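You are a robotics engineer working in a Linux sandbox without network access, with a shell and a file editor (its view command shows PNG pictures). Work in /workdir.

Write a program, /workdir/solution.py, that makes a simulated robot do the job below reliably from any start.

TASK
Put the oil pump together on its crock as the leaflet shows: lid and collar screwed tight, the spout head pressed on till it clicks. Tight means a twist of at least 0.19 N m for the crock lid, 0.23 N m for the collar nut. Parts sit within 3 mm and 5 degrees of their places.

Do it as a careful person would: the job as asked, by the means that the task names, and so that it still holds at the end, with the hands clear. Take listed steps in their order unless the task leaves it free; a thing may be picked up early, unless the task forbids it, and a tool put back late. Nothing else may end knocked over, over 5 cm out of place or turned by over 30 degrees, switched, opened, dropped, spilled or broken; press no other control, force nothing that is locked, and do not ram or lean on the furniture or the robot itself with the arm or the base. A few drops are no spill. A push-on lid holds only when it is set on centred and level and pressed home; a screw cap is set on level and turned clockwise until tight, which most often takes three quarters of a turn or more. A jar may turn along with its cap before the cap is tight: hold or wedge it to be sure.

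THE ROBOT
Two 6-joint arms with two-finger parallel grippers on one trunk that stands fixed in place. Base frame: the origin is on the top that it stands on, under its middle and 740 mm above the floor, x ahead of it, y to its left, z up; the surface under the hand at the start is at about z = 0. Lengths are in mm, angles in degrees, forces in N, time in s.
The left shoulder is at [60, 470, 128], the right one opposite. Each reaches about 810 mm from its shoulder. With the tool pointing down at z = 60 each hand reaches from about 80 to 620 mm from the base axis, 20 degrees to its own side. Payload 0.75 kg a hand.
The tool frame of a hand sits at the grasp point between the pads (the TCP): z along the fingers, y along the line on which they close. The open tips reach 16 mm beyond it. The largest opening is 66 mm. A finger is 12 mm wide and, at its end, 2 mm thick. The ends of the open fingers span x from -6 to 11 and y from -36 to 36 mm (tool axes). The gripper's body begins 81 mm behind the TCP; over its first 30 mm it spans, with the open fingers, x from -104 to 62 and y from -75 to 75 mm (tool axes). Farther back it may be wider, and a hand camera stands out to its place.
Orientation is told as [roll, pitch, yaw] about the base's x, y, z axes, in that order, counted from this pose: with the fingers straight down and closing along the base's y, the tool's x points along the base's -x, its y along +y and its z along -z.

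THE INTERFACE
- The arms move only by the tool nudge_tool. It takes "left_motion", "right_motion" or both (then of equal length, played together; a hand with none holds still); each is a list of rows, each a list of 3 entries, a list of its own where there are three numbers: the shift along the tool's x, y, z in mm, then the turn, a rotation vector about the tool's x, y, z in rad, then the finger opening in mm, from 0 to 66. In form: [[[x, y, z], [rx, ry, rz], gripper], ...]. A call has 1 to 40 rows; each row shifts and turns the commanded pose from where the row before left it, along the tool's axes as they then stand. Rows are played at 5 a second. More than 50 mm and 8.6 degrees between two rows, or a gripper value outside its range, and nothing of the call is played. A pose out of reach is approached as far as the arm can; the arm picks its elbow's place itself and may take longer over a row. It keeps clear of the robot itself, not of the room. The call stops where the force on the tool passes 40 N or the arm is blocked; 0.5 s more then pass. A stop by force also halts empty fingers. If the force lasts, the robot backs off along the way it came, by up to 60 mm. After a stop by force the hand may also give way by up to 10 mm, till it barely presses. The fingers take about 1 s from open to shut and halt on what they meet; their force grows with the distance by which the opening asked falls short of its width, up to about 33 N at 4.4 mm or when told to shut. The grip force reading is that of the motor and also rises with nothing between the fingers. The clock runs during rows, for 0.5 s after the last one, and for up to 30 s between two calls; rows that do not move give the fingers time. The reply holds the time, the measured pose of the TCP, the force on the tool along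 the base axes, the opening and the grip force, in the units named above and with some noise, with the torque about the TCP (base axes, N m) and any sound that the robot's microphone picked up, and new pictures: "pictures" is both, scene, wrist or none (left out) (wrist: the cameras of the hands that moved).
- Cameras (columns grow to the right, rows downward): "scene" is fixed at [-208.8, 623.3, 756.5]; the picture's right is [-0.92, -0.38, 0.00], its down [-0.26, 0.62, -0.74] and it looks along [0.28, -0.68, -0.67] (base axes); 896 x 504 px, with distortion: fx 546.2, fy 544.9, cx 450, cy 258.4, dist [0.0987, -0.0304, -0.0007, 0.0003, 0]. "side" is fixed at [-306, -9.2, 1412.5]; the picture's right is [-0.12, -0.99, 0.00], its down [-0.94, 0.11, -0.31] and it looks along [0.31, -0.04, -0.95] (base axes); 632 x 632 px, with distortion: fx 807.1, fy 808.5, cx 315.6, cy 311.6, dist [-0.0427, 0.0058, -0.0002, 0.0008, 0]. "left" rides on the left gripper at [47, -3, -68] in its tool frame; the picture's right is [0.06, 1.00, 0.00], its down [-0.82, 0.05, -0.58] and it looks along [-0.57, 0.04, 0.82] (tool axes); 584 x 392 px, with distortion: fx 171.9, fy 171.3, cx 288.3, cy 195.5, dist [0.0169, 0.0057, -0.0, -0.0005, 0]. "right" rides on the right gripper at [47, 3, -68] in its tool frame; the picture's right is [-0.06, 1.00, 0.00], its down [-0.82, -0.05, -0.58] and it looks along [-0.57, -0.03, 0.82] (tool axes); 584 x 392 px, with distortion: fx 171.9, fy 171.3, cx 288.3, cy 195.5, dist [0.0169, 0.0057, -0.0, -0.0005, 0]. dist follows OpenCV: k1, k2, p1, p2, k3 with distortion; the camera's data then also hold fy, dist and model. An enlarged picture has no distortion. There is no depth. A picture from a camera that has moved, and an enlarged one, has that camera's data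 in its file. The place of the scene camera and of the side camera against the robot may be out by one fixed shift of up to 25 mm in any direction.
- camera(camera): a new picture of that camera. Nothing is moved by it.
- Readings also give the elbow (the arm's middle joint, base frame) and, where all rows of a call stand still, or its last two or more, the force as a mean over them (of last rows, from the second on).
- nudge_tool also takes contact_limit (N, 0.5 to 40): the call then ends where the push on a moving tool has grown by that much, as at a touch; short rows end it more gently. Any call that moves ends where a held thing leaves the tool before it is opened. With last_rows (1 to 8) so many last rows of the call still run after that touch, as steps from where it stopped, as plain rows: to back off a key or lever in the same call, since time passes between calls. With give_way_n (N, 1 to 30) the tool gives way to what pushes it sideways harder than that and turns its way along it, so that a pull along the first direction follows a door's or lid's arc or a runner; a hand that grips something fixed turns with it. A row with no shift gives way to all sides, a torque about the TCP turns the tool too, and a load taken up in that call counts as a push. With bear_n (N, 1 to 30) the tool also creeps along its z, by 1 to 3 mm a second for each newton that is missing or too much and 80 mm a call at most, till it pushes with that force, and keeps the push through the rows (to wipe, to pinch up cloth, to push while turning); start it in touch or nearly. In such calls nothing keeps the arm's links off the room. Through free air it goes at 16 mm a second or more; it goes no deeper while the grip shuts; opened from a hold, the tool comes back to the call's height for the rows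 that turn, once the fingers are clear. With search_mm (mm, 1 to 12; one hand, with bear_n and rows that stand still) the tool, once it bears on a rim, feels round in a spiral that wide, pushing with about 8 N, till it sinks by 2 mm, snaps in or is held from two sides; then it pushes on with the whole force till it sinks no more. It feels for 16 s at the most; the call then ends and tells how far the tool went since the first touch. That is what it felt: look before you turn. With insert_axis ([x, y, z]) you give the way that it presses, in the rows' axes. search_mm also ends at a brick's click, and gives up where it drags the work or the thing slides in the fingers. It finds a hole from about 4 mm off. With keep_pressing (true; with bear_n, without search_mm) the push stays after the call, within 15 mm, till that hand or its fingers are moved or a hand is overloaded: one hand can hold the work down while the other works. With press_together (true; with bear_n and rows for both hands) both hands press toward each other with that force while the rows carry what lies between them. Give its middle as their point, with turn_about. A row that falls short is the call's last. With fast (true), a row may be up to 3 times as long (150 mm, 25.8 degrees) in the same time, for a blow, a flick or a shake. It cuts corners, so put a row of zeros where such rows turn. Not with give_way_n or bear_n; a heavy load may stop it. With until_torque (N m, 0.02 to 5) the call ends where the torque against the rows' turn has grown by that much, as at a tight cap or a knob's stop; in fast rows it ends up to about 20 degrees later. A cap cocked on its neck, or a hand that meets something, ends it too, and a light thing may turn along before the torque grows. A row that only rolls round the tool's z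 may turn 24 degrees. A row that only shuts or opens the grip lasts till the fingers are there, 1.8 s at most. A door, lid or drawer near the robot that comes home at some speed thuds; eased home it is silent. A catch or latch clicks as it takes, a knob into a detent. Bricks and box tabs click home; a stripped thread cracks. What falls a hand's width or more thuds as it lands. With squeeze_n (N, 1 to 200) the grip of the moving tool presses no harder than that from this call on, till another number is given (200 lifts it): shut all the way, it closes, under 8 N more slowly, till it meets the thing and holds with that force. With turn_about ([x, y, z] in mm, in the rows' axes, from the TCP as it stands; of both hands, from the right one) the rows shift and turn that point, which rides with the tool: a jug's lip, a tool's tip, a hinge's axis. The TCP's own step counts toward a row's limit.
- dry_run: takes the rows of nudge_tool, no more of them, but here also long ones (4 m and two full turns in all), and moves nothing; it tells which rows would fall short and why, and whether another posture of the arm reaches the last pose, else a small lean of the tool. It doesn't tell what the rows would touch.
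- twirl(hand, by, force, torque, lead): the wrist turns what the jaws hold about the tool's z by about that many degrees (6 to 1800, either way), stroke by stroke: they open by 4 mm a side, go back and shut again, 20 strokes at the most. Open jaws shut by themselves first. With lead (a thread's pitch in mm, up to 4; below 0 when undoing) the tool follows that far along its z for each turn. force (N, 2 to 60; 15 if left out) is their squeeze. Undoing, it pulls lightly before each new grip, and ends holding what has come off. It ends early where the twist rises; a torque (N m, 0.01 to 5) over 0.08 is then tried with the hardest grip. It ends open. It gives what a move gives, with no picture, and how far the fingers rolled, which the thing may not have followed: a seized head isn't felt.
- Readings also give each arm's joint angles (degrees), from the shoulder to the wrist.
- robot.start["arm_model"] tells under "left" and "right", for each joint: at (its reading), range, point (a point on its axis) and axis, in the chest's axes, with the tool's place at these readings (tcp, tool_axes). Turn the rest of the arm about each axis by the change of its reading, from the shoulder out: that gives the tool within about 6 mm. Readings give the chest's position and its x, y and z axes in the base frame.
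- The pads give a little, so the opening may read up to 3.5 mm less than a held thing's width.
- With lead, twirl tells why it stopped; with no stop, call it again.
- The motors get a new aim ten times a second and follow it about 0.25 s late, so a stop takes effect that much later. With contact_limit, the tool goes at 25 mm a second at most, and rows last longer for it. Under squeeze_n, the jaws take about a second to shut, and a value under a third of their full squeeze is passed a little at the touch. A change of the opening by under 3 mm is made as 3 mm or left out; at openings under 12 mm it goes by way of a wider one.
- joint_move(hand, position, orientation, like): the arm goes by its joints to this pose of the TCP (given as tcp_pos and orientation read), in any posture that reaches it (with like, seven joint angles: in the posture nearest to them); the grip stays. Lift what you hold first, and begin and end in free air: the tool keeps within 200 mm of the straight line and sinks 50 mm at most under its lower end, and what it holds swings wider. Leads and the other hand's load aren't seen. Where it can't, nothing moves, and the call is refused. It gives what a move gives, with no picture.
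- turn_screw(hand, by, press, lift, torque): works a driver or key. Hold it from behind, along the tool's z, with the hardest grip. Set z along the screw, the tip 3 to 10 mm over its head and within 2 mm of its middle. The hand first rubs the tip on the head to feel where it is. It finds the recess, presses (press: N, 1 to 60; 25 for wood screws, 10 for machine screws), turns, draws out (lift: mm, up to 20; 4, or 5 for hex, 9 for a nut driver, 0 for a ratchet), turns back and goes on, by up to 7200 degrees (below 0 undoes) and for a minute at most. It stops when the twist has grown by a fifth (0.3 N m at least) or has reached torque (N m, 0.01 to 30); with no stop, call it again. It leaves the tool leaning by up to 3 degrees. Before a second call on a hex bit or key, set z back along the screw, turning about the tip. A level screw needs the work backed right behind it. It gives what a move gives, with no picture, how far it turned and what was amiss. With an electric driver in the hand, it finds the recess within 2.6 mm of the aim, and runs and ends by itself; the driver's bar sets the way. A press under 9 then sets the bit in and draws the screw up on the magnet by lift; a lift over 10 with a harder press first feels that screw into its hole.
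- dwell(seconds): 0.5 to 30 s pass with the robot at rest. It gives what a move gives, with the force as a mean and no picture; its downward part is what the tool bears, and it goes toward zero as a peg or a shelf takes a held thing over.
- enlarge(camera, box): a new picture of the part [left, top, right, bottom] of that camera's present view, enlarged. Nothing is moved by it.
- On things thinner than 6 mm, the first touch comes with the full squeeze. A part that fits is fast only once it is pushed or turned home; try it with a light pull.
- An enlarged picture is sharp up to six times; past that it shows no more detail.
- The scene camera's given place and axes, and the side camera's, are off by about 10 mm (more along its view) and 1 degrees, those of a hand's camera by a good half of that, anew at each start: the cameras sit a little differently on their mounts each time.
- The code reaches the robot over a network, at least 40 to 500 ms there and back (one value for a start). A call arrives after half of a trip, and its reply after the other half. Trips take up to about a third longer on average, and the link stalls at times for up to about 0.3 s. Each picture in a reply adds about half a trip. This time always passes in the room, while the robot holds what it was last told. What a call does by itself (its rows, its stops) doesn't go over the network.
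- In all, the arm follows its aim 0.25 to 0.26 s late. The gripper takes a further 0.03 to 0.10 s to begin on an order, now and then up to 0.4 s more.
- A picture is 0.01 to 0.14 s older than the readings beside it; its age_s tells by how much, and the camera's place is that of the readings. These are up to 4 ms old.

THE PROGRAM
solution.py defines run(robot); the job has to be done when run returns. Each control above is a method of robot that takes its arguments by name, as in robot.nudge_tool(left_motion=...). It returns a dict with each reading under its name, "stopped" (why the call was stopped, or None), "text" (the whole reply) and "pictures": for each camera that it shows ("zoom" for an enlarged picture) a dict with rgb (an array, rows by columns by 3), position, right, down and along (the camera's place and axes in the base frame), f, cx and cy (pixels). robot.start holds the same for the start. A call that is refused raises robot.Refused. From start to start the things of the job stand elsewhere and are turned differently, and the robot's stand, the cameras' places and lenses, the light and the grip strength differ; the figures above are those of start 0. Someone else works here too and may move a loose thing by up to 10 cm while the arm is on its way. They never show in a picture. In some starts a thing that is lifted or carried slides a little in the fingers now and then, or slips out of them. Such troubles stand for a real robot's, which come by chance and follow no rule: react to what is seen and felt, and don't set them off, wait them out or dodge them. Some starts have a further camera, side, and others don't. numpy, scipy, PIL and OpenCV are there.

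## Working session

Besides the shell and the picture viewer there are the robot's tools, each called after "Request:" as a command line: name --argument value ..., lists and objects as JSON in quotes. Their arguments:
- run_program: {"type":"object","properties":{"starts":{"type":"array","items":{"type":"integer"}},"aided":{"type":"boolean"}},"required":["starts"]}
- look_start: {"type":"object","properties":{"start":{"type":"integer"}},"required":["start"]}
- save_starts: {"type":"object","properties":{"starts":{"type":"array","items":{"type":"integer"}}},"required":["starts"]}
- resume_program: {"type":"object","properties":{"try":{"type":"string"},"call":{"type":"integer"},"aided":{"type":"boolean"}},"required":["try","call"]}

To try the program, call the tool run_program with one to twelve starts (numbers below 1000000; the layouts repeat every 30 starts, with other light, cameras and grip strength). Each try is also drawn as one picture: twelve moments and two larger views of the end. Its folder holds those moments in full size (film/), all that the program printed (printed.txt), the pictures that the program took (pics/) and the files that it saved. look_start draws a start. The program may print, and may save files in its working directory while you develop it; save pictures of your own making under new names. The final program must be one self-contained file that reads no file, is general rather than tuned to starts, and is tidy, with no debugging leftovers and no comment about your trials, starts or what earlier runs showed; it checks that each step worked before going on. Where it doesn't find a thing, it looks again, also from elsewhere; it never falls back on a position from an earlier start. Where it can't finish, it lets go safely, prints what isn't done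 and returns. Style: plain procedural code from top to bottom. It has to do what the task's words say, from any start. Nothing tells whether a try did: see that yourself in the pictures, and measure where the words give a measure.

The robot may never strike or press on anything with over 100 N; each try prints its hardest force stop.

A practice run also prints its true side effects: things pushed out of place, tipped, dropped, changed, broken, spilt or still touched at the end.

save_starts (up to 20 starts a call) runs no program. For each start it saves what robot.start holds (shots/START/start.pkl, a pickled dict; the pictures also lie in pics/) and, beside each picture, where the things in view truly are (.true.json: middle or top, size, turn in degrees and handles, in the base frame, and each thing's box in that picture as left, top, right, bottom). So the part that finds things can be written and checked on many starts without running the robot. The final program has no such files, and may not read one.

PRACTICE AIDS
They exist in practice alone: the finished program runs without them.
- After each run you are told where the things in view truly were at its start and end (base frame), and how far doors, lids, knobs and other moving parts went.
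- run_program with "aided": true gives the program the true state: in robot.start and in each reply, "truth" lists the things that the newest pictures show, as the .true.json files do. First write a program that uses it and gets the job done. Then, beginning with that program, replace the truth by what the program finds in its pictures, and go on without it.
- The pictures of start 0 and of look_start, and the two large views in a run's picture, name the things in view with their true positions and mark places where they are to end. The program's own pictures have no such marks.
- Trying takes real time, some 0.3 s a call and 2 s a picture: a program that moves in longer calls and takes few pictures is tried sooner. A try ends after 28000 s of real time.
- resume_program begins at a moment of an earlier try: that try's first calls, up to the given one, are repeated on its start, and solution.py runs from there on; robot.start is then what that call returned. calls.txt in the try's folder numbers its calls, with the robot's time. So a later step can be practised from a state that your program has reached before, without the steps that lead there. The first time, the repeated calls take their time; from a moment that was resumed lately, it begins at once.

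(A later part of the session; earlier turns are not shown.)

```bash
cd /workdir && cat dev.py full.py res.py pl.py pics.py raw.py bore.py; ls runs | tail -12; ls runs/033_start14 | head -40
```

```text
import sys,pickle,time,os,traceback
sys.path.insert(0,'/workdir')
import lib
from lib import *
from mont import mont
np.set_printoptions(suppress=True,linewidth=220,precision=1,legacy='1.25')
NAMES={'crock lid':'lid','collar nut':'collar','spout head':'spout','pump barrel':'barrel','valve ball':'ball','pump spring':'spring','piston rod':'rod','stoneware crock':'crock','blue drying board':'blue','green drying board':'green'}
LOG=open('trace.txt','w') if '/runs/' in os.getcwd() else sys.stdout
N=[0]; Q=[False]; BEST={}
def log(*a): print('[%d]'%N[0],*a,file=LOG,flush=True)
def short(r): return ' | '.join(l for l in r['text'].split('\n') if not l.startswith(('left_','right_','chest','clock','truth','left joints allow','right joints allow')))[:400]
class Spy:
    def __init__(s,robot):
        s.robot=robot; s.start=robot.start; s.Refused=robot.Refused; s.T={}; s.eat(robot.start); s.scene=(robot.start.get('pictures') or {}).get('scene'); s.seen=set()
    def eat(s,r):
        for t in r.get('truth',[]) or []: s.T[NAMES.get(t['name'],t['name'])]=t
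    def __getattr__(s,n):
        f=getattr(s.robot,n)
        def g(**k):
            r=f(**k); N[0]+=1; s.eat(r); s.last=r
            if n=='nudge_tool':
                t=short(r)
                if r['stopped'] or any(x in t for x in('heard','short','reach','clear')): log('   !!',r['stopped'],t)
            return r
        return g
def keep(world,name):
    spy=world['robot']; pickle.dump(({k:v for k,v in world.items() if k!='robot'},spy.T,spy.scene,N[0]),open(name+'.pkl','wb')); log('KEPT',name)
def again(robot,path):
    w,T,scene,N[0]=pickle.load(open(path,'rb')); w.setdefault('clicked',False); spy=Spy(robot); spy.T={**T,**spy.T}; spy.scene=scene; w['robot']=spy
    if 'left_tcp_pos' in robot.start:
        for a in w['arms'].values(): note_readings(a,robot.start)
    return w
def draw(v,items,gamma=.7):
    im=(255*(v['rgb']/255)**gamma).astype(np.uint8)[...,::-1].copy()
    for n,pose in items:
        A=inverse(eye_pose(v))@pose; eye=inverse(A)[:3,3]
        P=outline(SHAPES[n],eye,max(.5,7*np.linalg.norm(eye)/v['focal'][0]))[0]; L=carry(A,P)
        for u in project(v,L[L[:,2]>10]):
            if np.abs(u).max()<5000: cv2.circle(im,tuple(np.round(u*16).astype(int)),12,(255,0,255),-1,cv2.LINE_AA,4)
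    return im
def peek(w,at,z=4):
    spy=w['robot']; v=make_view(spy.scene); u=project(v,carry(inverse(v['given']),np.array(at,float))); W,H=896/z,504/z
    x,y=np.clip(u[0]-W/2,0,896-W),np.clip(u[1]-H/2,0,504-H)
    r=spy.enlarge(camera='scene',box=[int(x),int(y),int(x+W),int(y+H)]); os.makedirs('s',exist_ok=True); cv2.imwrite('s/%04d.jpg'%N[0],r['pictures']['zoom']['rgb'][...,::-1])
def tr(w,*names):
    for n in names:
        t=w['robot'].T.get(n)
        if t: log('  truth',n,t['centre'],'yaw',t['yaw'],'tilt',t['tilt'],t['foot_top_z'],{k:v for k,v in t.items() if k not in('name','centre','yaw','tilt','foot_top_z','size','box')})
def hook(name):
    def deco(f):
        old=getattr(lib,name); new=lambda *a,**k:f(old,*a,**k); setattr(lib,name,new); globals()[name]=new
    return deco
def hooks():
    os.makedirs('s',exist_ok=True); os.makedirs('views',exist_ok=True); PL=open('plays.pkl','wb')
    @hook('look')
    def _(old,w,arm,box):
        v=old(w,arm,box); v['n']=N[0]; v['items']={}
        pickle.dump((dict(v,rgb=None,maps={}),v['rgb'],dict(w['things']),list(w['stack'])),open('views/%04d.pkl'%N[0],'wb')); return v
    @hook('refit')
    def _(old,views,parts,about,dev,reaches,hiders=()):
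        c,s=old(views,parts,about,dev,reaches,hiders)
        if len(views)==1:
            v=views[0]; key=(v['n'],parts[-1][0],len(parts))
            if s<BEST.get(key,0):
                if not Q[0]: log('  (fit)',key[1],step_of(inverse(about)@c@about),'%.2f'%s)
                return c,s
            BEST[key]=s; v['items'].update({n:c@p for n,p in parts}); im=draw(v,v['items'].items()); cv2.putText(im,str(v['n']),(4,16),0,.5,(0,0,255),1); cv2.imwrite('s/%04d.jpg'%v['n'],im)
            log('  fit','+'.join(n for n,p in parts),step_of(inverse(about)@c@about),'%.2f'%s,'at',(c@parts[-1][1])[:3,3])
        return c,s
    @hook('fit_resting')
    def _(old,w,views,name,pose,reaches):
        s,p=old(w,views,name,pose,reaches)
        if len(views)<=3: log('  score',name,len(views),'%.2f'%s,p[:3,3],'tilt %.0f'%angle(p[:3,2],UP),'sunk %.1f'%(sunk(w,name,p) if name!='leaflet' else 0))
        return s,p
    @hook('fit_coil')
    def _(old,w,v,near):
        s,p=old(w,v,near); log('  coil %.2f'%s,centre_of('spring',p),'tilt %.0f yaw %.0f'%(angle(p[:3,2],UP),bearing(p[:3,2])))
        if s>.6: cv2.imwrite('s/%04dc.jpg'%v['n'],draw(v,[('spring',p)]))
        return s,p
    @hook('plan_grasp')
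    def _(old,w,arm,name,d):
        t=time.process_time(); o=old(w,arm,name,d)
        if o is None: log('plan',name,arm['name'],'NONE'); return o
        log('plan',name,arm['name'],'price %.1f'%o['price'],o['route'],'depth %.0f'%carry(o['held'],o['height']*UP)[2],'lean %.0f'%angle(o['held'][:3,2],-UP),'tilt %.0f'%angle(o['tool'][:3,2],-UP),o['height'],o['opening'],reading_for(arm,o['tool']),'%.1fs'%(time.process_time()-t)); return o
    J=[]
    @hook('jog')
    def _(old,w,arm,change):
        r=old(w,arm,change); J.append((true_tool(arm),arm['force'].copy())); return r
    @hook('settle')
    def _(old,w,arm,goal,held,across,along):
        J.clear(); m=miss(arm,goal,held)
        try: old(w,arm,goal,held,across,along)
        finally: log('  settle',len(J),m[3:],'->',miss(arm,goal,held))
    @hook('glide')
    def _(old,w,arm,begin,end,held,stride):
        J.clear(); ok=old(w,arm,begin,end,held,stride); way=end[:3,3]-begin[:3,3]; n=max(1,int(np.ceil(np.linalg.norm(way)/stride))); lag=[];lat=[]
        for k,(T,F) in enumerate(J[:n]):
            d=begin[:3,3]+way*(k+1)/n-(T@held)[:3,3]; lag.append(d@unit(way)); lat.append(np.linalg.norm(d-lag[-1]*unit(way)))
        log('  glide',ok,'%.0f->%.0f now %.1f'%(begin[2,3],end[2,3],(true_tool(arm)@held)[2,3]),'lag',np.array(lag),'lat %.1f'%max(lat),'Fz',[int(F[2]) for T,F in J]); return ok
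    @hook('set_grip')
    def _(old,w,arm,opening,*a):
        old(w,arm,opening,*a); log('  grip',opening,'->',arm['width'],w['robot'].last[arm['name']+'_grasp_force'])
    @hook('screw')
    def _(old,w,arm,deg,**k):
        j=arm['joints'][5]; t,s=old(w,arm,deg,**k); log('  screw %.1f did %.1f twist %.2f'%(deg,j-arm['joints'][5],t),true_tool(arm)[:3,3],'F',arm['force']); return t,s
    @hook('mount')
    def _(old,w,name):
        keep(w,'w_%s_%d'%(name,N[0])); log('=====',name)
        try: old(w,name)
        except Exception as e: log('  EXC',repr(e)); raise
        finally: tr(w,name,'crock')
    @hook('is_on_stack')
    def _(old,w,arm,name):
        Q[0]=name=='spout'; r=old(w,arm,name); Q[0]=False; log('  on_stack',name,r,off_seat(w,name)); tr(w,name); return r
    @hook('sign_in_barrel')
    def _(old,w,arm,name):
        r=old(w,arm,name); log('  bore %s %.2f'%(name,r)); return r
    @hook('lift_off')
    def _(old,w,arm,h):
        z=true_tool(arm)[2,3]; old(w,arm,h); log('  lift_off',h,'from %.1f by %.1f'%(z,true_tool(arm)[2,3]-z))
    @hook('share_found')
    def _(old,s):
        r=old(s)
        if len(s)>30: log('  calibration support %.2f'%r)
        return r
    @hook('play')
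    def _(old,w,rows,**k):
        b={h:(w['arms'][h]['joints'].copy(),w['arms'][h]['read'].copy(),w['arms'][h]['lag'].copy()) for h in rows}
        r=old(w,rows,**k)
        pickle.dump((N[0],rows,k,b,{h:(w['arms'][h]['joints'].copy(),w['arms'][h]['read'].copy(),w['arms'][h]['force'].copy()) for h in rows},r['stopped']),PL); PL.flush()
        if 'bear_n' in k and not any(any(x[1]) for x in list(rows.values())[0]):
            a=w['arms'][list(rows)[0]]; log('  bear',k['bear_n'],true_tool(a)[:3,3],a['force'],w['clicked'])
        return r
    @hook('new_world')
    def _(old,robot):
        w=old(robot); w['robot']=Spy(robot); return w
import sys; sys.path.insert(0,'/workdir')
import dev, lib
from dev import *
def run(robot):
    hooks()
    try: lib.run(robot)
    except Exception: log(traceback.format_exc()); print(traceback.format_exc()[-900:])
import sys
# usage: python res.py STEPS run/w_file ...   (STEPS: how many steps to go on for)
open('/workdir/solution.py','w').write('''import sys; sys.path.insert(0,'/workdir')
import dev, lib
from dev import *
FILES=%r
def run(robot):
    def gap(f):
        w=pickle.load(open('/workdir/runs/'+f+'.pkl','rb'))[0]
        return sum(np.linalg.norm(a['read'][:3,3]+a['bias']-robot.start[h+'_tcp_pos']) for h,a in w['arms'].items())
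    f=min(FILES,key=gap); print(f,'%%.1f'%%gap(f)); hooks(); w=again(robot,'/workdir/runs/'+f+'.pkl')
    names=list(lib.STEPS); names=names[names.index(f.split('_')[-2]):][:%d]
    try:
        for n in names:
            if not lib.persist(w,lib.mount,n): print('FAILED',n); break
        lib.persist(w,lib.retire)
    except Exception: log(traceback.format_exc()); print(traceback.format_exc()[-900:])
'''%(sys.argv[2:],int(sys.argv[1])))
from dev import *
run,a,b=sys.argv[1],int(sys.argv[2]),int(sys.argv[3]); f=open(f'runs/{run}/plays.pkl','rb')
while True:
    try: n,rows,k,before,after,st=pickle.load(f)
    except EOFError: break
    if a<=n<=b:
        for h in rows: print(n,h,len(rows[h]),k,'row0',np.array(rows[h][0][0]),np.degrees(rows[h][0][1]),'| J',after[h][0],'P',after[h][1][:3,3],'F',after[h][2],st)
import sys,cv2
from mont import mont
ims=[]; run=None
for a in sys.argv[2:]:
    if '_' in a: run=a; continue
    ims.append(cv2.resize(cv2.imread('runs/%s/s/%04d.jpg'%(run,int(a))),(584,392)))
c=int(sys.argv[1]); mont(ims,c,'v/a.png',min(584,1760//c))
import sys,cv2,pickle,numpy as np
from mont import mont
ims=[]; run=None
for a in sys.argv[2:]:
    if '_' in a: run=a; continue
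    rgb=pickle.load(open('runs/%s/views/%04d.pkl'%(run,int(a)),'rb'))[1]
    im=cv2.resize(rgb[...,::-1].copy(),(584,392)); cv2.putText(im,a,(4,16),0,.5,(0,0,255),1); ims.append(im)
c=int(sys.argv[1]); mont(ims,c,'v/a.png',min(584,1760//c))
import sys,pickle,glob
from dev import *
def load(p):
    v,rgb,things,stack=pickle.load(open(p,'rb')); v=dict(v,rgb=rgb,maps={}); return v,rgb,things,stack
if __name__=='__main__':
    ims=[]
    for run in sys.argv[1:]:
        for p in sorted(glob.glob(f'runs/{run}/views/*.pkl')):
            v,rgb,things,stack=load(p)
            if 'barrel' in stack and 'rod' not in stack:
                B=things['barrel']; eye=eye_pose(v)
                if np.linalg.norm((eye[:3,3]-B[:3,3])[:2])>22: continue
                u=project(v,carry(inverse(eye),carry(B,[[0,0,120]])))[0].astype(int)
                c=cv2.getRectSubPix(rgb,(150,150),tuple(map(float,u)))[...,::-1].copy()
                cv2.putText(c,p[-8:-4]+' '+stack[-1],(2,12),0,.4,(0,0,255),1); ims.append(cv2.resize(c,None,fx=2.2,fy=2.2)); print(p,stack[-1],eye[:3,3]-B[:3,3])
    while len(ims)%3: ims.append(ims[0]*0)
    cv2.imwrite('v/a.png',np.vstack([np.hstack(ims[i:i+3]) for i in range(0,len(ims),3)]))
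032_start4
032_start7
032_start8
032_start9
033_start0
033_start10
033_start11
033_start12
033_start14
033_start18
033_start2
033_start9
calls.txt
film
film.png
pics
plays.pkl
printed.txt
s
solution.py
trace.txt
views
w_ball_222.pkl
w_barrel_153.pkl
w_lid_34.pkl
w_rod_329.pkl
w_rod_449.pkl
w_rod_518.pkl
w_rod_584.pkl
w_rod_707.pkl
w_rod_773.pkl
w_spring_269.pkl
```

```bash
cd /workdir && wc runs/033_start14/trace.txt && cut -c1-220 runs/033_start14/trace.txt | head -330 | tail -230
```

```text
 1087 14055 71500 runs/033_start14/trace.txt
[158]   score barrel 1 0.95 [ 276.5 -375.     0.6] tilt 0 sunk -0.6
[158]   (fit) barrel [ 0.  -0.   0.  -1.1  0.2  0.6] 0.66
[158]   score barrel 1 0.95 [ 276.5 -375.     0.6] tilt 0 sunk -0.6
[159] plan barrel right price 5.1 straight depth 5 lean 0 tilt 0 116 64 [ 24.5 -18.5 130.5  -1.1  68.9   0.6] 2.5s
[161]   fit barrel [ 0. -0. -0. -0.  0.  0.] 0.86 at [ 276.5 -375.     0.7]
[161]   (fit) barrel [ 0.  -0.   0.  -0.2 -0.1  0.6] 0.66
[161]   score barrel 1 0.99 [ 276.3 -375.1    0.6] tilt 0 sunk -0.6
[161]   (fit) barrel [ 0.  -0.   0.  -0.2 -0.1  0.6] 0.66
[161]   score barrel 1 1.00 [ 276.3 -375.1    0.6] tilt 0 sunk -0.6
[162]   settle 1 [  1.6  -1.7 -15.5] -> [ 0.  -0.2 -0.2  0.3 -0.8 -4.9]
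[168]   glide True 162->130 now 129.8 lag [-0.3  0.7 -0.1  0.3 -0.5  0.2] lat 0.9 Fz [4, 5, 3, 4, 3, 4]
[171]   glide True 130->122 now 122.6 lag [-0.1 -0.3  0.9] lat 0.7 Fz [4, 4, 4]
[171]   settle 0 [ 0.4  0.6 -0.9] -> [-0.   0.1  0.   0.4  0.6 -0.9]
[172]   grip 0 -> 37.1 20.3
[176]   glide True 121->145 now 144.8 lag [-0.2  1.2 -0.2 -0.1] lat 1.1 Fz [-6, -6, -6, -6]
[179]   settle 2 [ 0.1  1.3 12. ] -> [-1.2 -0.7  0.1  0.   0.2 -2.8]
[180]   fit barrel [ 0.4 -0.3  0.   0.1  0.  -1.7] 0.59 at [224.5 -34.5 156.3]
[180]   (fit) barrel [-1.   1.  -1.6 -4.  -0.2  4.5] 0.38
[180]   (fit) barrel [-1.1  1.  -2.  -4.3 -0.3 -2.2] 0.37
[180]   (fit) barrel [ 0.4  9.7  0.2  0.1  0.  -1.7] 0.58
[180]   (fit) barrel [ 0.7 12.   0.3 -8.   0.1  4.2] 0.33
[180]   (fit) barrel [ 0.7  2.   0.1 -6.7  0.1  4. ] 0.33
[180]   (fit) barrel [  0.4 -10.3  -0.1   0.1   0.1  -1.9] 0.58
[180]   (fit) barrel [ 0.9 -5.7 -0.3 -3.5  0.3  4.3] 0.30
[180]   (fit) barrel [-0.2 -1.   0.5 -2.6  0.4 -0.6] 0.30
[180]   (fit) barrel [-0.3 -0.5  0.5 -3.8 -0.1  6.5] 0.30
[180]   fit crock+lid [ 0.  -0.  -0.  -0.1 -1.1 -0.6] 0.76 at [194.3 -24.3  95.6]
[180]   fit lid [-0.   0.   0.   0.  -0.1  0.2] 0.70 at [194.3 -24.2  95.8]
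[186]   settle 6 [30.2 11.6  7.3] -> [-0.5  0.   0.1 -0.8 -0.2  1.1]
[187]   fit barrel [-0.   0.  -0.   0.1 -0.1 -0.2] 0.61 at [193.3 -23.4 150.2]
[187]   fit lid [-0.   0.   0.  -0.3 -0.3  0.2] 0.72 at [194.6 -23.9  96. ]
[190]   settle 3 [-0.9 -0.7  1.2] -> [-0.1  0.   0.  -0.3  0.3  0.1]
[196]   glide True 149->134 now 134.3 lag [ 0.9 -0.6  0.9 -0.5  1.3  0.4] lat 1.8 Fz [8, 8, 7, 7, 6, 7]
[214]   glide True 134->45 now 45.8 lag [-1.5 -0.1  2.2 -0.8 -1.2 -0.  -0.3  1.5 -1.6  0.7  1.7 -1.6  3.4 -2.6  2.4 -0.6  1.8  1.2] lat 1.1 Fz [7, 7, 6, 6, 4, 5, 4, 5, 3, 2, 3, 3, 3, 2, -1, -2, 4, 3]
[215]   grip 64 -> 64.1 0.1
[220]   glide True 163->193 now 193.2 lag [ 4.2  1.7 -1.7  0.6 -0. ] lat 1.9 Fz [-3, -6, -2, -5, -5]
[222]   fit crock+lid [ 0.  -0.  -0.  -0.2  1.  -0.1] 0.65 at [194.6 -22.6  95.9]
[222]   fit crock+lid+barrel [ 0.  -0.  -0.  -0.2  1.1  0.4] 0.77 at [194.4 -22.8  30. ]
[222]   (fit) barrel [ 0.  -0.  -0.  -0.2  1.   0. ] 0.70
[222]   fit barrel [-0.  -0.  -0.  -0.  -0.1  0.4] 0.67 at [194.4 -22.7  30.4]
[222]   fit barrel [-0.   0.  -0.  -0.1 -0.1 -3.6] 0.67 at [194.5 -22.8  30.4]
[222]   (fit) barrel [-2.3  0.8 -0.  -0.4 -0.4  7.4] 0.37
[222]   (fit) barrel [-2.4  0.7 -0.  -0.2 -0.5 -0.4] 0.37
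[222]   fit crock+lid [ 0.  -0.  -0.   0.   0.  -0.3] 0.78 at [194.7 -22.5  96.1]
[222]   on_stack barrel True [ 0.   0.  -0.   0.   0.1  0.8]
[222]   truth barrel [189.0, -23.0, 88.0] yaw 119.0 tilt 0 [28.0, 148.0] {}
[222]   truth barrel [189.0, -23.0, 88.0] yaw 119.0 tilt 0 [28.0, 148.0] {}
[222]   truth crock [189.0, -23.0, 54.0] yaw -102.0 tilt 0 [0.0, 108.0] {}
[222] KEPT w_ball_222
[222] ===== ball
[224]   fit ball [-0.   0.  -0.   0.7  1.5  0. ] 0.62 at [  82.7 -162.2    8. ]
[224]   (fit) ball [ 0.  -0.  -0.  -0.  -0.1  0. ] 0.37
[224]   score ball 1 0.75 [  82.7 -162.3    8. ] tilt 0 sunk -0.0
[224]   (fit) ball [-0.   0.  -0.   0.7  1.4  0. ] 0.37
[224]   score ball 1 0.76 [  82.7 -162.3    8. ] tilt 0 sunk -0.0
[225] plan ball right price 6.9 straight depth 10 lean 0 tilt 0 9 42 [ 86.6   4.9 126.2  -1.1  49.8   2.7] 1.2s
[227]   fit ball [-0.   0.  -0.   0.6  0.3 -0. ] 0.60 at [  83.2 -162.     8. ]
[227]   (fit) ball [-0.   0.  -0.   0.2 -0.1 -0. ] 0.21
[227]   score ball 1 0.60 [  83.5 -162.1    8. ] tilt 0 sunk 0.0
[227]   (fit) ball [-0.   0.  -0.   0.8  0.2 -0. ] 0.21
[227]   score ball 1 0.59 [  83.4 -162.     8. ] tilt 0 sunk 0.0
[229]   settle 2 [ -2.4   2.3 -23. ] -> [-0.2  0.1 -0.2 -0.5  0.4 -0.4]
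[235]   glide True 67->35 now 34.8 lag [ 0.6 -0.   0.2 -0.1 -0.3 -0.1] lat 1.0 Fz [4, 5, 5, 4, 4, 5]
[238]   glide True 35->27 now 27.5 lag [ 0.3 -0.8  0.5] lat 1.2 Fz [4, 2, 3]
[239]   settle 1 [-1.1 -0.5 -0.5] -> [-0.1  0.2 -0.1  0.8 -0.2  0.7]
[240]   grip 0 -> 16.6 11.0
[244]   glide True 26->50 now 50.0 lag [ 2.5 -0.  -0.7  0.2] lat 1.6 Fz [-8, -8, -7, -6]
[247]   settle 2 [-0.1  0.1 22.4] -> [-0.6 -0.1 -0.1 -0.3 -0.7 -2.2]
[248]   fit held ball [ 0.   0.  -0.   0.5 -0.  -1.6] 0.65 at [201.1  -3.8 164.3]
[248]   fit crock+lid+barrel [-0.   0.  -0.   0.2 -0.1  0.4] 0.81 at [194.6 -22.9  30.1]
[248]   fit barrel [-0.   0.  -0.  -0.  -0.   0.1] 0.72 at [194.6 -22.9  30.2]
[254]   settle 6 [ 2.9 19.5  6.8] -> [-0.5  0.1 -0.2 -0.3 -0.5  0.6]
[255]   fit held ball [ 0.   0.  -0.  -0.  -0.  -0.1] 0.64 at [194.2 -22.8 158.4]
[255]   fit barrel [-0.   0.   0.   0.1 -0.  -0.1] 0.82 at [194.6 -22.8  30.1]
[256]   settle 1 [-0.3 -0.5  0.8] -> [ 0.1  0.   0.1 -0.2 -0.4  0.4]
[258]   glide True 157->154 now 155.3 lag [1.7 1.2] lat 0.3 Fz [1, 0]
[259]    !! None heard: thud
[259]   grip 42 -> 41.8 0.2
[264]   glide True 172->202 now 200.6 lag [ 4.5 -1.   1.6 -0.2  1. ] lat 1.4 Fz [-2, -4, -6, -5, -4]
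[266]   fit crock+lid+barrel [ 0.   0.  -0.  -0.7 -0.3 -0.4] 0.78 at [194.2 -22.9  29.7]
[268]   settle 1 [-0.1 -3.5 -9.1] -> [ 0.3  0.1  0.2 -0.6 -0.3  2.2]
[269]   fit barrel [-0.   0.   0.  -0.   1.   0.2] 0.84 at [194.2 -23.8  29.9]
[269]   bore ball 1.89
[269]   on_stack ball True [0. 0. 0. 0. 0. 0.]
[269]   truth ball [189.0, -23.0, 40.0] yaw -110.0 tilt 3 [30.0, 50.0] {}
[269]   truth ball [189.0, -23.0, 40.0] yaw -110.0 tilt 3 [30.0, 50.0] {}
[269]   truth crock [189.0, -23.0, 54.0] yaw -102.0 tilt 0 [0.0, 108.0] {}
[269] KEPT w_spring_269
[269] ===== spring
[271]   coil 1.03 [ 331.2 -202.2   11.5] tilt 90 yaw -5
[271]   fit spring [-0.  -0.  -0.   1.  -2.4 -0. ] 0.64 at [ 330.2 -206.2   -0. ]
[271]   (fit) spring [-0.  -0.  -0.   0.2 -0.  -0. ] 0.42
[271]   score spring 1 0.63 [ 330.5 -206.2   -0. ] tilt 0 sunk -1.0
[271]   (fit) spring [-0.  -0.  -0.   1.2 -2.4 -0. ] 0.42
[271]   score spring 1 0.62 [ 330.4 -206.2   -0. ] tilt 0 sunk -1.0
[272] plan spring right price 16.6 straight depth 11 lean 60 tilt 30 44 47 [ 62.4  10.  127.1 -46.6  40.3  98.1] 2.5s
[274]   coil 0.75 [ 341.  -204.1   11.5] tilt 90 yaw -6
[274]   fit spring [-0.  -0.  -0.  -5.8  2.7 -0.1] 0.52 at [ 316.2 -199.8   -0.1]
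[274]   (fit) spring [-0.  -0.  -0.   0.9  0.  -0.3] 0.32
[274]   score spring 1 0.50 [ 317.1 -199.8   -0.3] tilt 0 sunk -0.7
[274]   (fit) spring [-0.  -0.  -0.  -5.   2.7 -0.3] 0.32
[274]   score spring 1 0.50 [ 317.1 -199.7   -0.3] tilt 0 sunk -0.7
[277]   settle 3 [  4.9  -0.2 -26.9] -> [ 0.  -0.2 -0.2  0.7 -0.7 -3.2]
[283]   glide True 57->29 now 28.7 lag [-0.8  1.   1.2 -0.2  0.3 -0.5] lat 2.0 Fz [2, 2, 5, 4, 5, 4]
[286]   glide True 29->23 now 23.0 lag [-0.  -0.9  0.4] lat 2.1 Fz [3, 3, 3]
[286]   settle 0 [-0.2  0.2 -0.4] -> [-0.2 -0.1 -0.3 -0.2  0.2 -0.4]
[287]   grip 0 -> 22.3 18.6
[291]   glide True 22->46 now 46.0 lag [ 1.3  0.4 -0.5  0.4] lat 1.7 Fz [-8, -7, -6, -7]
[294]   settle 2 [ 2.9  0.1 17.7] -> [ 0.3 -0.   0.7 -0.6  0.3  0.1]
[295]   fit spring [ 0.4 -1.   0.8 -0.5 -0.3  1.5] 0.76 at [170.  -23.  163.3]
[295]   fit crock+lid+barrel [-0.   0.   0.   0.8  0.   0.6] 0.79 at [194.9 -22.8  30.3]
[295]   fit barrel [-0.   0.   0.  -0.1 -0.   0.4] 0.73 at [195.  -22.8  30.7]
[299]   settle 4 [-25.2  -0.3   5.8] -> [ 0.2 -0.1 -1.3 -0.4 -0.2  0.9]
[300]   fit spring [-0.2 -0.2 -2.9  0.5 -0.2 -0.7] 0.78 at [195.5 -21.2 158.9]
[300]   fit barrel [-0.   0.  -0.  -0.1  0.4 -0. ] 0.74 at [195.1 -23.2  30.7]
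[302]   settle 2 [0.2 1.8 1.7] -> [-0.1  0.  -0.6  0.4 -0.3 -0.3]
[303]   fit spring [-0.2 -1.6 -0.1 -0.6  0.2  2.5] 0.79 at [195.  -23.  155.3]
[303]   fit barrel [-0.   0.  -0.   0.1 -0.1 -0.4] 0.74 at [195.  -23.   30.3]
[305]   settle 2 [-0.1 -0.1 -2. ] -> [ 0.1  0.3 -0.5 -0.2 -0.3 -0.6]
[306]   fit spring [ 0.  -1.  -0.1 -0.2 -0.   1.3] 0.75 at [194.6 -23.1 155.5]
[306]   fit barrel [-0.   0.   0.   0.1  0.1 -0.1] 0.73 at [194.9 -23.2  30.2]
[306]   settle 0 [-0.3 -0.2 -1.5] -> [ 0.2 -0.7 -0.5 -0.3 -0.2 -1.5]
[312]   glide True 157->142 now 143.6 lag [-0.1 -0.2 -0.5  1.2 -0.6  1.4] lat 0.9 Fz [-1, -1, 2, 0, 0, 1]
[318]   glide True 142->115 now 113.8 lag [ 0.7  5.1  4.5  4.5  0.8 -1.5] lat 7.5 Fz [5, 8, 14, 15, 16, 16]
[319]    !! None right hand out of reach, approached as far as the arm can: row 1 (row 1: the arm can't take that pose from this posture; short by 0.0 mm and 4.0 degrees)
[319]   grip 47 -> 47.2 0.0
[324]   glide True 162->192 now 193.2 lag [ 6.9 13.3  8.4  0.1 -0.7] lat 29.8 Fz [-1, -1, -2, -5, -5]
[326]   fit crock+lid+barrel [ 0.   0.  -0.  -0.8 -0.3  0. ] 0.72 at [194.4 -23.2  30.2]
[328]   settle 1 [ 0.3 -3.7 -8.4] -> [-0.2  0.1  0.  -0.5  0.2  0.5]
[329]   fit barrel [ 0.  -0.  -0.  -0.4  0.4  0.6] 0.85 at [194.7 -23.6  30.9]
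[329]   bore spring 1.69
[329]   on_stack spring True [0. 0. 0. 0. 0. 0.]
[329]   truth spring [178.0, -23.0, 165.0] yaw -165.0 tilt 146 [135.0, 194.0] {}
[329]   truth spring [178.0, -23.0, 165.0] yaw -165.0 tilt 146 [135.0, 194.0] {}
[329]   truth crock [189.0, -23.0, 54.0] yaw -102.0 tilt 0 [0.0, 108.0] {}
[329] KEPT w_rod_329
[329] ===== rod
[331]   fit rod [ 0.  -0.  -0.  -0.3  1.4  0. ] 0.87 at [ 120.8 -288.5    8.2]
[331]   (fit) rod [ 0.  -0.  -0.   0.   0.1  0.1] 0.74
[331]   score rod 1 1.04 [ 120.8 -288.4    8.1] tilt 0 sunk 8.1
[331]   (fit) rod [ 0.  -0.  -0.  -0.3  1.5  0.1] 0.74
[331]   score rod 1 1.04 [ 120.8 -288.4    8.1] tilt 0 sunk 8.1
[332] plan rod right price 4.6 straight depth 8 lean 0 tilt 0 82 36 [ 72.3 -25.7 141.1  -1.1  65.6  -1.6] 1.5s
[334]   fit rod [-0.   0.  -0.  -0.  -0.2  0. ] 0.87 at [ 120.8 -288.6    8.1]
[334]   (fit) rod [-0.   0.  -0.  -0.  -0.   0.2] 0.71
[334]   score rod 1 1.05 [ 120.8 -288.6    8.2] tilt 0 sunk 8.2
[334]   (fit) rod [-0.   0.  -0.  -0.  -0.2  0.2] 0.71
[334]   score rod 1 1.05 [ 120.8 -288.6    8.2] tilt 0 sunk 8.2
[336]   settle 2 [  0.7   1.1 -16.9] -> [ 0.1 -0.1 -0.1 -1.  -0.1 -1. ]
[342]   glide True 138->106 now 106.8 lag [-0.7 -0.   0.6 -0.7 -0.2  0.6] lat 0.6 Fz [5, 4, 4, 4, 4, 4]
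[345]   glide True 106->98 now 98.2 lag [-0.6  0.6  0. ] lat 0.7 Fz [3, 5, 4]
[345]   settle 0 [ 0.5  0.2 -0. ] -> [ 0.   0.1  0.   0.5  0.2 -0. ]
[346]   grip 0 -> 10.4 24.6
[350]   glide True 98->122 now 122.0 lag [ 1.1  0.2  0.  -0.2] lat 1.9 Fz [-6, -7, -6, -7]
[353]   settle 2 [-1.3  3.1 14.4] -> [-1.4 -0.9 -0.  -0.3  1.6 -3. ]
[354]   fit rod [ 0.1 -0.2  0.  -0.1  0.  -0.1] 0.63 at [218.  -13.3 162.3]
[354]   fit crock+lid+barrel [-0.   0.  -0.   0.4 -0.8 -0.6] 0.73 at [194.8 -24.   29.6]
[354]   fit barrel [ 0.  -0.  -0.  -0.2 -0.7  1.4] 0.65 at [195.  -23.3  31. ]
[362]   settle 8 [ 7.6 24.1  4.3] -> [-0.9 -0.6  0.   0.2  0.8  1.5]
[363]   fit rod [ 0.2 -5.5  0.1  4.6  0.  -2.4] 0.40 at [199.5 -21.4 162.7]
[363]   (fit) rod [-0.8  1.4 -1.   0.7  0.2  0.9] 0.37
[363]   (fit) rod [-0.8  2.  -1.1 -1.9  0.  -2. ] 0.34
[363]   fit rod [ 0.1 -1.7  0.1  2.5  0.  -0.3] 0.73 at [210.5 -17.3 161.6]
[363]   (fit) rod [ 0.1 -1.7  0.1  2.6  0.  -7.2] 0.72
[363]   (fit) rod [ -0.4  -3.5   0.    6.    0.1 -10.4] 0.43
[363]   (fit) rod [-0.6  0.   0.9 -1.5  0.7  6. ] 0.51
[363]   (fit) rod [-0.1 -0.2  0.6  0.6  1.6 -0.5] 0.44
[363]   (fit) rod [-0.8 -1.7  1.6  1.1  0.7  3.5] 0.47
[363]   (fit) rod [-1.4 -1.2  1.9 -1.4  0.3  0.5] 0.47
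[363]   fit barrel [-0.  -0.   0.   1.8  0.8  0.3] 0.60 at [193.1 -24.   31.4]
[370]   settle 7 [ 6.3 17.5  2.7] -> [-0.1  0.4 -0.2 -0.1 -1.2 -1.1]
[371]   fit rod [-0.  -1.2 -0.2  0.1 -0.1  4.8] 0.47 at [192.7 -24.6 152.6]
[371]   fit rod [-0.1  1.4 -0.4  3.8 -0.1 -1.9] 0.79 at [215.6 -16.  163. ]
[371]   fit rod [-0.1  1.4 -0.4  3.6 -0.1 -8.7] 0.79 at [215.7 -16.  162.8]
[371]   (fit) rod [ 0.9 -4.7  1.2  4.  -0.3 -1.6] 0.74
[371]   (fit) rod [-0.4 -0.4 -0.7  3.4 -0.  -6.7] 0.48
[371]   (fit) rod [ 0.5 -1.2  0.3  1.8 -0.1 -1.5] 0.54
[371]   (fit) rod [-0.3 -1.7  0.6  2.1  0.5  3.5] 0.52
[371]   (fit) rod [-0.3 -2.2 -0.2  4.6 -0.1 -4.7] 0.58
[371]   (fit) rod [-0.6  1.1  1.3  5.6  0.7  0.8] 0.51
[371]   (fit) rod [-2.3  1.5  1.   1.6 -0.3  1.1] 0.56
[371]   fit barrel [-0.   0.  -0.  -0.4  0.2  0.1] 0.62 at [193.5 -24.2  31.5]
[383]    !! None right hand out of reach, approached as far as the arm can: row 1 (row 1: joint 5 at its end (1 is at the shoulder); short by 4.0 mm and 0.0 degrees)
[387]    !! None right hand out of reach, approached as far as the arm can: row 1 (row 1: joint 5 at its end (1 is at the shoulder); short by 5.0 mm and 0.0 degrees)
[389]    !! None right hand out of reach, approached as far as the arm can: row 1 (row 1: joint 5 at its end (1 is at the shoulder); short by 3.0 mm and 0.0 degrees)
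[389]   settle 18 [ 8.  22.5  4.3] -> [ 1.7  1.1 -2.6 -0.1 -1.3 -6.3]
[390]   fit rod [-0.5 13.2  0.9 -2.1  0.8 -1.6] 0.40 at [176.2 -28.5 155.8]
[390]   fit rod [-0.   2.4  0.1  3.5  0.1 -0.4] 0.60 at [214.7 -17.8 156.4]
[390]   (fit) rod [-0.   2.4  0.1  3.2  0.  -7.3] 0.59
[390]   (fit) rod [ 0.  -5.8  0.1  4.6  0.  -1.7] 0.44
[390]   (fit) rod [ 0.7 -3.5  0.6  2.2 -0.4 -2.8] 0.35
[390]   fit rod [-0.1  3.7 -0.1  3.   0.1 -0.6] 0.69 at [181.1 -27.5 148.6]
[390]   (fit) rod [-0.7  4.   1.2 -2.   1.  -2. ] 0.39
[390]   fit rod [-1.  -2.3 -0.9  3.7  0.2  1. ] 0.78 at [174.4 -27.7 148.3]
[390]   (fit) rod [-2.3  2.3 -1.2 -6.2  0.2  7.2] 0.38
[390]   (fit) rod [-1.7 -5.4 -1.1  5.2  0.2  1.4] 0.50
[390]   fit barrel [ 0.  -0.  -0.  -2.8 -0.9  0.1] 0.10 at [196.3 -23.3  31.6]
[394]    !! None right hand out of reach, approached as far as the arm can: row 1 (row 1: joint 5 at its end (1 is at the shoulder); short by 5.0 mm and 1.0 degrees)
[397]    !! None right hand out of reach, approached as far as the arm can: row 1 (row 1: joint 5 at its end (1 is at the shoulder); short by 7.0 mm and 1.0 degrees)
[403]    !! None right hand out of reach, approached as far as the arm can: row 1 (row 1: joint 5 at its end (1 is at the shoulder); short by 4.0 mm and 1.0 degrees)
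[407]    !! None right hand out of reach, approached as far as the arm can: row 1 (row 1: joint 5 at its end (1 is at the shoulder); short by 4.0 mm and 0.0 degrees)
[407]   settle 17 [-10.3 -19.9 -10.1] -> [ 2.1  1.1 -2.3  0.4 -1.3 -1.1]
[410]    !! None right hand out of reach, approached as far as the arm can: row 1 (row 1: joint 5 at its end (1 is at the shoulder); short by 3.0 mm and 1.0 degrees)
[413]   glide True 159->144 now 144.7 lag [ 2.4  2.8  5.1 -2.9 -2.1  1.1] lat 1.4 Fz [-3, 3, 3, 4, 5, 5]
[420]   glide True 144->110 now 111.7 lag [ 1.3  2.2 -3.9  1.8 -4.2 -0.3  2.1] lat 1.8 Fz [-7, 3, -7, 6, 6, 7, 6]
[421]   grip 36 -> 35.6 0.0
[426]   glide True 201->231 now 222.6 lag [ 1.3 -3.2 -1.8  3.5  8.7] lat 1.8 Fz [-6, 5, -7, -6, -7]
[428]   fit crock+lid+barrel [ 0.  -0.  -0.  -0.9  0.4  0.1] 0.69 at [195.7 -22.7  31.7]
[428]   fit crock+lid+barrel+rod [ 0.  -0.   0.  -0.9  0.4  0.2] 0.69 at [194.2 -23.1 105.9]
[428]   (fit) rod [ 0.  -0.  -0.  -0.9  0.4  0.3] 0.68
[428]   fit rod [0.1 2.5 0.  0.1 0.6 1.7] 0.37 at [194.2 -23.7 107.6]
[428]   fit rod [ 0.3  2.4 -0.   0.2 -0.9 -5.7] 0.39 at [194.1 -22.2 104.1]
[428]   fit rod [-2.9  3.3 -0.   0.7  2.2 11.1] 0.46 at [193.5 -25.3 125. ]
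[428]   (fit) rod [-0.7  0.5  0.   2.2  2.1  2.1] 0.41
[428]   fit crock+lid+barrel [ 0.  -0.  -0.   0.   0.   0.2] 0.71 at [195.8 -22.7  31.9]
[428]   on_stack rod True [ 2.8 -3.3 -0.  -0.8 -2.2 19. ]
[428]   truth rod [208.0, -20.0, 157.0] yaw -149.0 tilt 36 [111.0, 203.0] {}
[430]   settle 1 [-0.4 -0.1 -3.4] -> [-0.  -0.   0.   1.1 -0.2  1.1]
[441]   glide True 245->215 now 212.8 lag [ 1.7  1.2  0.9 -1.7  0.9  0.3 -0.  -0.5 -0.8  1.9 -1.9] lat 1.2 Fz [-3, 4, 4, 4, 2, 5, 4, 4, 4, 3, 4]
[446]   settle 5 [-0.3  0.2  1.9] -> [-0.1  0.  -0.   0.4 -0.5 -0.7]
[447]   grip 0 -> 0.0 22.5
[447]   EXC Mishap('the fingers did not close on the rod')
[447]   truth rod [209.0, -21.0, 156.0] yaw -145.0 tilt 39 [111.0, 201.0] {}
[447]   truth crock [189.0, -23.0, 54.0] yaw -102.0 tilt 0 [0.0, 108.0] {}
[448]   grip 16.0 -> 15.8 0.1
[449]   lift_off 35 from 215.7 by 35.0
[449] KEPT w_rod_449
[449] ===== rod
[451]   fit crock+lid+barrel [ 0.  -0.  -0.  -0.  -0.1  0.1] 0.70 at [196.  -22.6  31.9]
[451]   fit crock+lid+barrel+rod [ 0.  -0.   0.   0.  -0.1  0.1] 0.68 at [194.5 -23.  106.1]
```

```bash
cd /workdir && cut -c1-200 runs/033_start14/trace.txt | tail -n +330 | grep -v "(fit)\|  fit \|  score" | head -170; cat runs/033_start14/printed.txt
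```

```text
[451]   on_stack rod False [ 2.8 -3.3 -0.  -1.  -2.3 18.9]
[451]   truth rod [209.0, -21.0, 156.0] yaw -145.0 tilt 39 [111.0, 201.0] {}
[516]   EXC Mishap('the rod is nowhere to be seen')
[516]   truth rod [209.0, -21.0, 156.0] yaw -145.0 tilt 39 [111.0, 201.0] {}
[516]   truth crock [189.0, -23.0, 54.0] yaw -102.0 tilt 0 [0.0, 108.0] {}
[517]   grip 66 -> 65.5 0.0
[518]   lift_off 35 from 208.2 by 33.1
[518] KEPT w_rod_518
[518] ===== rod
[582]   EXC Mishap('the rod is nowhere to be seen')
[582]   truth rod [209.0, -21.0, 156.0] yaw -145.0 tilt 39 [111.0, 201.0] {}
[582]   truth crock [189.0, -23.0, 54.0] yaw -102.0 tilt 0 [0.0, 108.0] {}
[583]   grip 66 -> 65.5 0.0
[584]   lift_off 35 from 208.6 by 32.8
[584] KEPT w_rod_584
[584] ===== rod
[597]    !! None heard: thud
[643] plan rod right NONE
[645] plan rod left price 67.4 straight depth 13 lean 108 tilt 16 60 24 [ 58.6  23.  101.2  21.9  48.2  73.9] 0.7s
[648]   settle 1 [ -0.7  -6.8 -16.9] -> [ 0.1 -0.1 -0.2 -1.4 -1.9 -5.1]
[654]   glide True 59->29 now 29.7 lag [ 0.5 -1.  -0.9  0.9 -0.4  1. ] lat 2.1 Fz [4, 4, 3, 2, 1, 3]
[657]   glide True 29->21 now 22.7 lag [-0.8 -0.8  1.5] lat 1.6 Fz [2, 1, 1]
[659]   settle 2 [-0.1 -1.6 -1.5] -> [ 0.  -0.  -0.1 -0.3 -0.5 -0.4]
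[660]   grip 0 -> 10.4 22.8
[664]   glide True 20->44 now 45.4 lag [ 5.6  1.4  0.1 -1.1] lat 2.5 Fz [-4, -8, -7, -5]
[676]   settle 11 [-1.1 -0.4 26.8] -> [-0.3  0.1 -0.9 -4.5 -0.9  2.4]
[679]    !! stopped in row 2 (left hand): the force on the tool passed its limit at 40 N (the readings are from after the stop); the commanded pose is now the measured one stops so far: 1, the hardest
[679]   settle 2 [17.9  2.4  6.6] -> [-0.3  0.9 -0.4 15.3  3.3  8.9]
[679]   EXC Mishap('the left hand does not come to rest where it should')
[679]   truth rod [203.0, -20.0, 216.0] yaw 25.0 tilt 2 [168.0, 264.0] {}
[679]   truth crock [189.0, -23.0, 54.0] yaw -102.0 tilt 0 [0.0, 108.0] {}
[684]   glide True 225->255 now 253.2 lag [ 3.8  2.6 -0.3 -1.8  1.9] lat 1.1 Fz [-5, -6, -7, -6, -7]
[691]   settle 5 [-20.1   3.5  -4.3] -> [ 0.3 -0.4 -0.1  1.4 -0.9  0.8]
[695]   glide True 44->20 now 19.4 lag [-0.   1.4 -0.2 -0.8] lat 1.5 Fz [4, 5, 4, 3]
[701]   glide False 20->10 now 14.6 lag [0.4 0.4 0.9 2.5 4.3] lat 1.2 Fz [5, 5, 7, 9, 14, 3]
[702]   grip 24 -> 23.8 0.1
[707]   glide True 21->51 now 51.6 lag [ 6.3  4.5  2.3 -0.4 -0.4] lat 2.9 Fz [-3, -7, -7, -7, -8]
[707] KEPT w_rod_707
[707] ===== rod
[712] plan rod right price 100.2 lying depth 13 lean 108 tilt 27 60 24 [  60.6   55.5   44.    24.7   88.8 -158.9] 0.6s
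[717]   settle 3 [  8.8  -0.1 -17.5] -> [-0.5 -1.1  0.2  0.9  0.5 -2.6]
[723]   glide True 61->32 now 32.7 lag [3.2 3.2 2.6 1.9 0.9 0.2] lat 1.2 Fz [0, -1, -1, -2, -1, -2]
[726]   glide True 32->25 now 24.8 lag [-0.9  1.   0. ] lat 1.2 Fz [-2, -2, 2]
[726]   settle 0 [ 0.4  0.8 -0. ] -> [-0.1 -0.   0.3  0.4  0.8 -0. ]
[727]   grip 0 -> 10.8 20.5
[731]   glide True 25->49 now 49.5 lag [-0.4 -3.2  2.1 -0.9] lat 1.3 Fz [-5, -4, -6, -3]
[732]    !! None heard: thud | stops so far: 1, the hardest at 40 N
[735]   settle 2 [-16.8   4.5  -2.6] -> [ 0.1 -0.5 -0.8 -1.4  0.7 -0.2]
[739]   glide True 50->26 now 24.9 lag [ 0.1 -0.3  0.5 -0.9] lat 1.4 Fz [4, 4, 4, 3]
[744]   glide True 26->16 now 17.8 lag [ 0.7 -0.1 -0.9  1.2  2. ] lat 1.5 Fz [3, 2, 3, 11, 19]
[745]   grip 24 -> 23.8 0.1
[750]   glide True 28->58 now 57.3 lag [ 1.1  0.5 -1.   0.9  0.3] lat 2.1 Fz [-8, -7, -5, -7, -6]
[753] plan rod right price 18.6 straight depth 13 lean 72 tilt 14 82 36 [ 79.4  -9.4 144.1 -20.9  44.4  86.6] 2.0s
[759]   settle 4 [ -7.3   0.5 -18.3] -> [-0.1  0.8  0.1 -0.8 -0.6 -3.4]
[765]   glide True 67->37 now 38.7 lag [ 2.5 -0.2  0.9  0.1 -1.4  1.7] lat 1.3 Fz [5, 4, 4, 5, 3, 10]
[768]    !! stopped in row 2 (right hand): the force on the tool passed its limit at 43 N (the readings are from after the stop); the commanded pose is now the measured one stops so far: 2, the hardes
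[769]   glide False 37->29 now 43.1 lag [3.  3.2 5.1] lat 5.2 Fz [20, 31, -1, -7]
[769]   EXC Mishap('something is in the way of the fingers at the rod')
[769]   truth rod [177.0, -247.0, 17.0] yaw -85.0 tilt 94 [-3.0, 37.0] {}
[769]   truth crock [106.0, -113.0, 58.0] yaw -23.0 tilt 90 [-24.0, 140.0] {}
[770]   grip 39.8 -> 40.0 0.0
[771]   lift_off 35 from 273.5 by 33.7
[772]   grip 51.6 -> 51.5 0.1
[773]   lift_off 35 from 44.4 by 32.7
[773] KEPT w_rod_773
[773] ===== rod
[777] plan rod right price 34.8 straight depth 13 lean 96 tilt 1 60 36 [ 63.2  -4.6 138.2   0.3  48.   56.7] 1.3s
[780]   settle 1 [  0.3   1.9 -16.8] -> [-0.3  0.   0.1 -0.4 -0.1 -5.4]
[786]   glide True 69->37 now 37.5 lag [ 1.2  0.2 -0.5  0.6 -0.2  0.8] lat 0.8 Fz [4, 4, 5, 4, 4, 4]
[789]   glide True 37->29 now 27.4 lag [-0.3 -0.3 -1.3] lat 1.2 Fz [4, 4, 2]
[790]   settle 1 [ 0.5 -1.1  1.3] -> [-0.1 -0.2 -0.1  0.2  0.1 -0.4]
[791]   grip 0 -> 10.8 20.9
[795]   glide True 29->53 now 53.6 lag [ 0.9  0.   0.6 -0.2] lat 1.3 Fz [-9, -8, -8, -7]
[798]   settle 2 [-3.2 -1.7 16.8] -> [ 0.1 -0.1 -0.1  1.3  0.8  0.5]
[799]   EXC Mishap('the crock is not where it was')
[799]   truth rod [167.0, -11.0, 218.0] yaw -159.0 tilt 1 [170.0, 266.0] {}
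[799]   truth crock [106.0, -113.0, 58.0] yaw -23.0 tilt 90 [-24.0, 140.0] {}
[800]   grip 56.0 -> 55.8 0.0
[801]   lift_off 35 from 271.4 by 33.9
[806]   glide True 227->257 now 256.7 lag [ 4.7  1.4 -0.1 -0.   0.5] lat 0.8 Fz [-5, -6, -6, -6, -7]
[815]   settle 7 [-24.9   5.5   0.6] -> [ 0.3  0.9 -0.9 -1.7  0.6  1.2]
[819]   glide True 51->27 now 27.1 lag [0.2 1.4 0.2 0.4] lat 2.2 Fz [1, 2, 3, 5]
[824]   glide True 27->17 now 17.4 lag [ 0.4 -0.3 -0.6 -0.4  0.7] lat 1.2 Fz [5, 6, 5, 5, 6]
[825]   grip 36 -> 35.6 0.0
[830]   glide True 31->61 now 60.4 lag [ 0.5  1.  -0.5  0.3  0.2] lat 1.7 Fz [-7, -7, -7, -7, -7]
Mishap: the fingers did not close on the rod.
Mishap: the rod is nowhere to be seen.
Mishap: the rod is nowhere to be seen.
Mishap: the left hand does not come to rest where it should.
Mishap: something is in the way of the fingers at the rod.
Mishap: the crock is not where it was.
Mishap: the rod is still in the hand.
Not done: rod, collar, spout.
```

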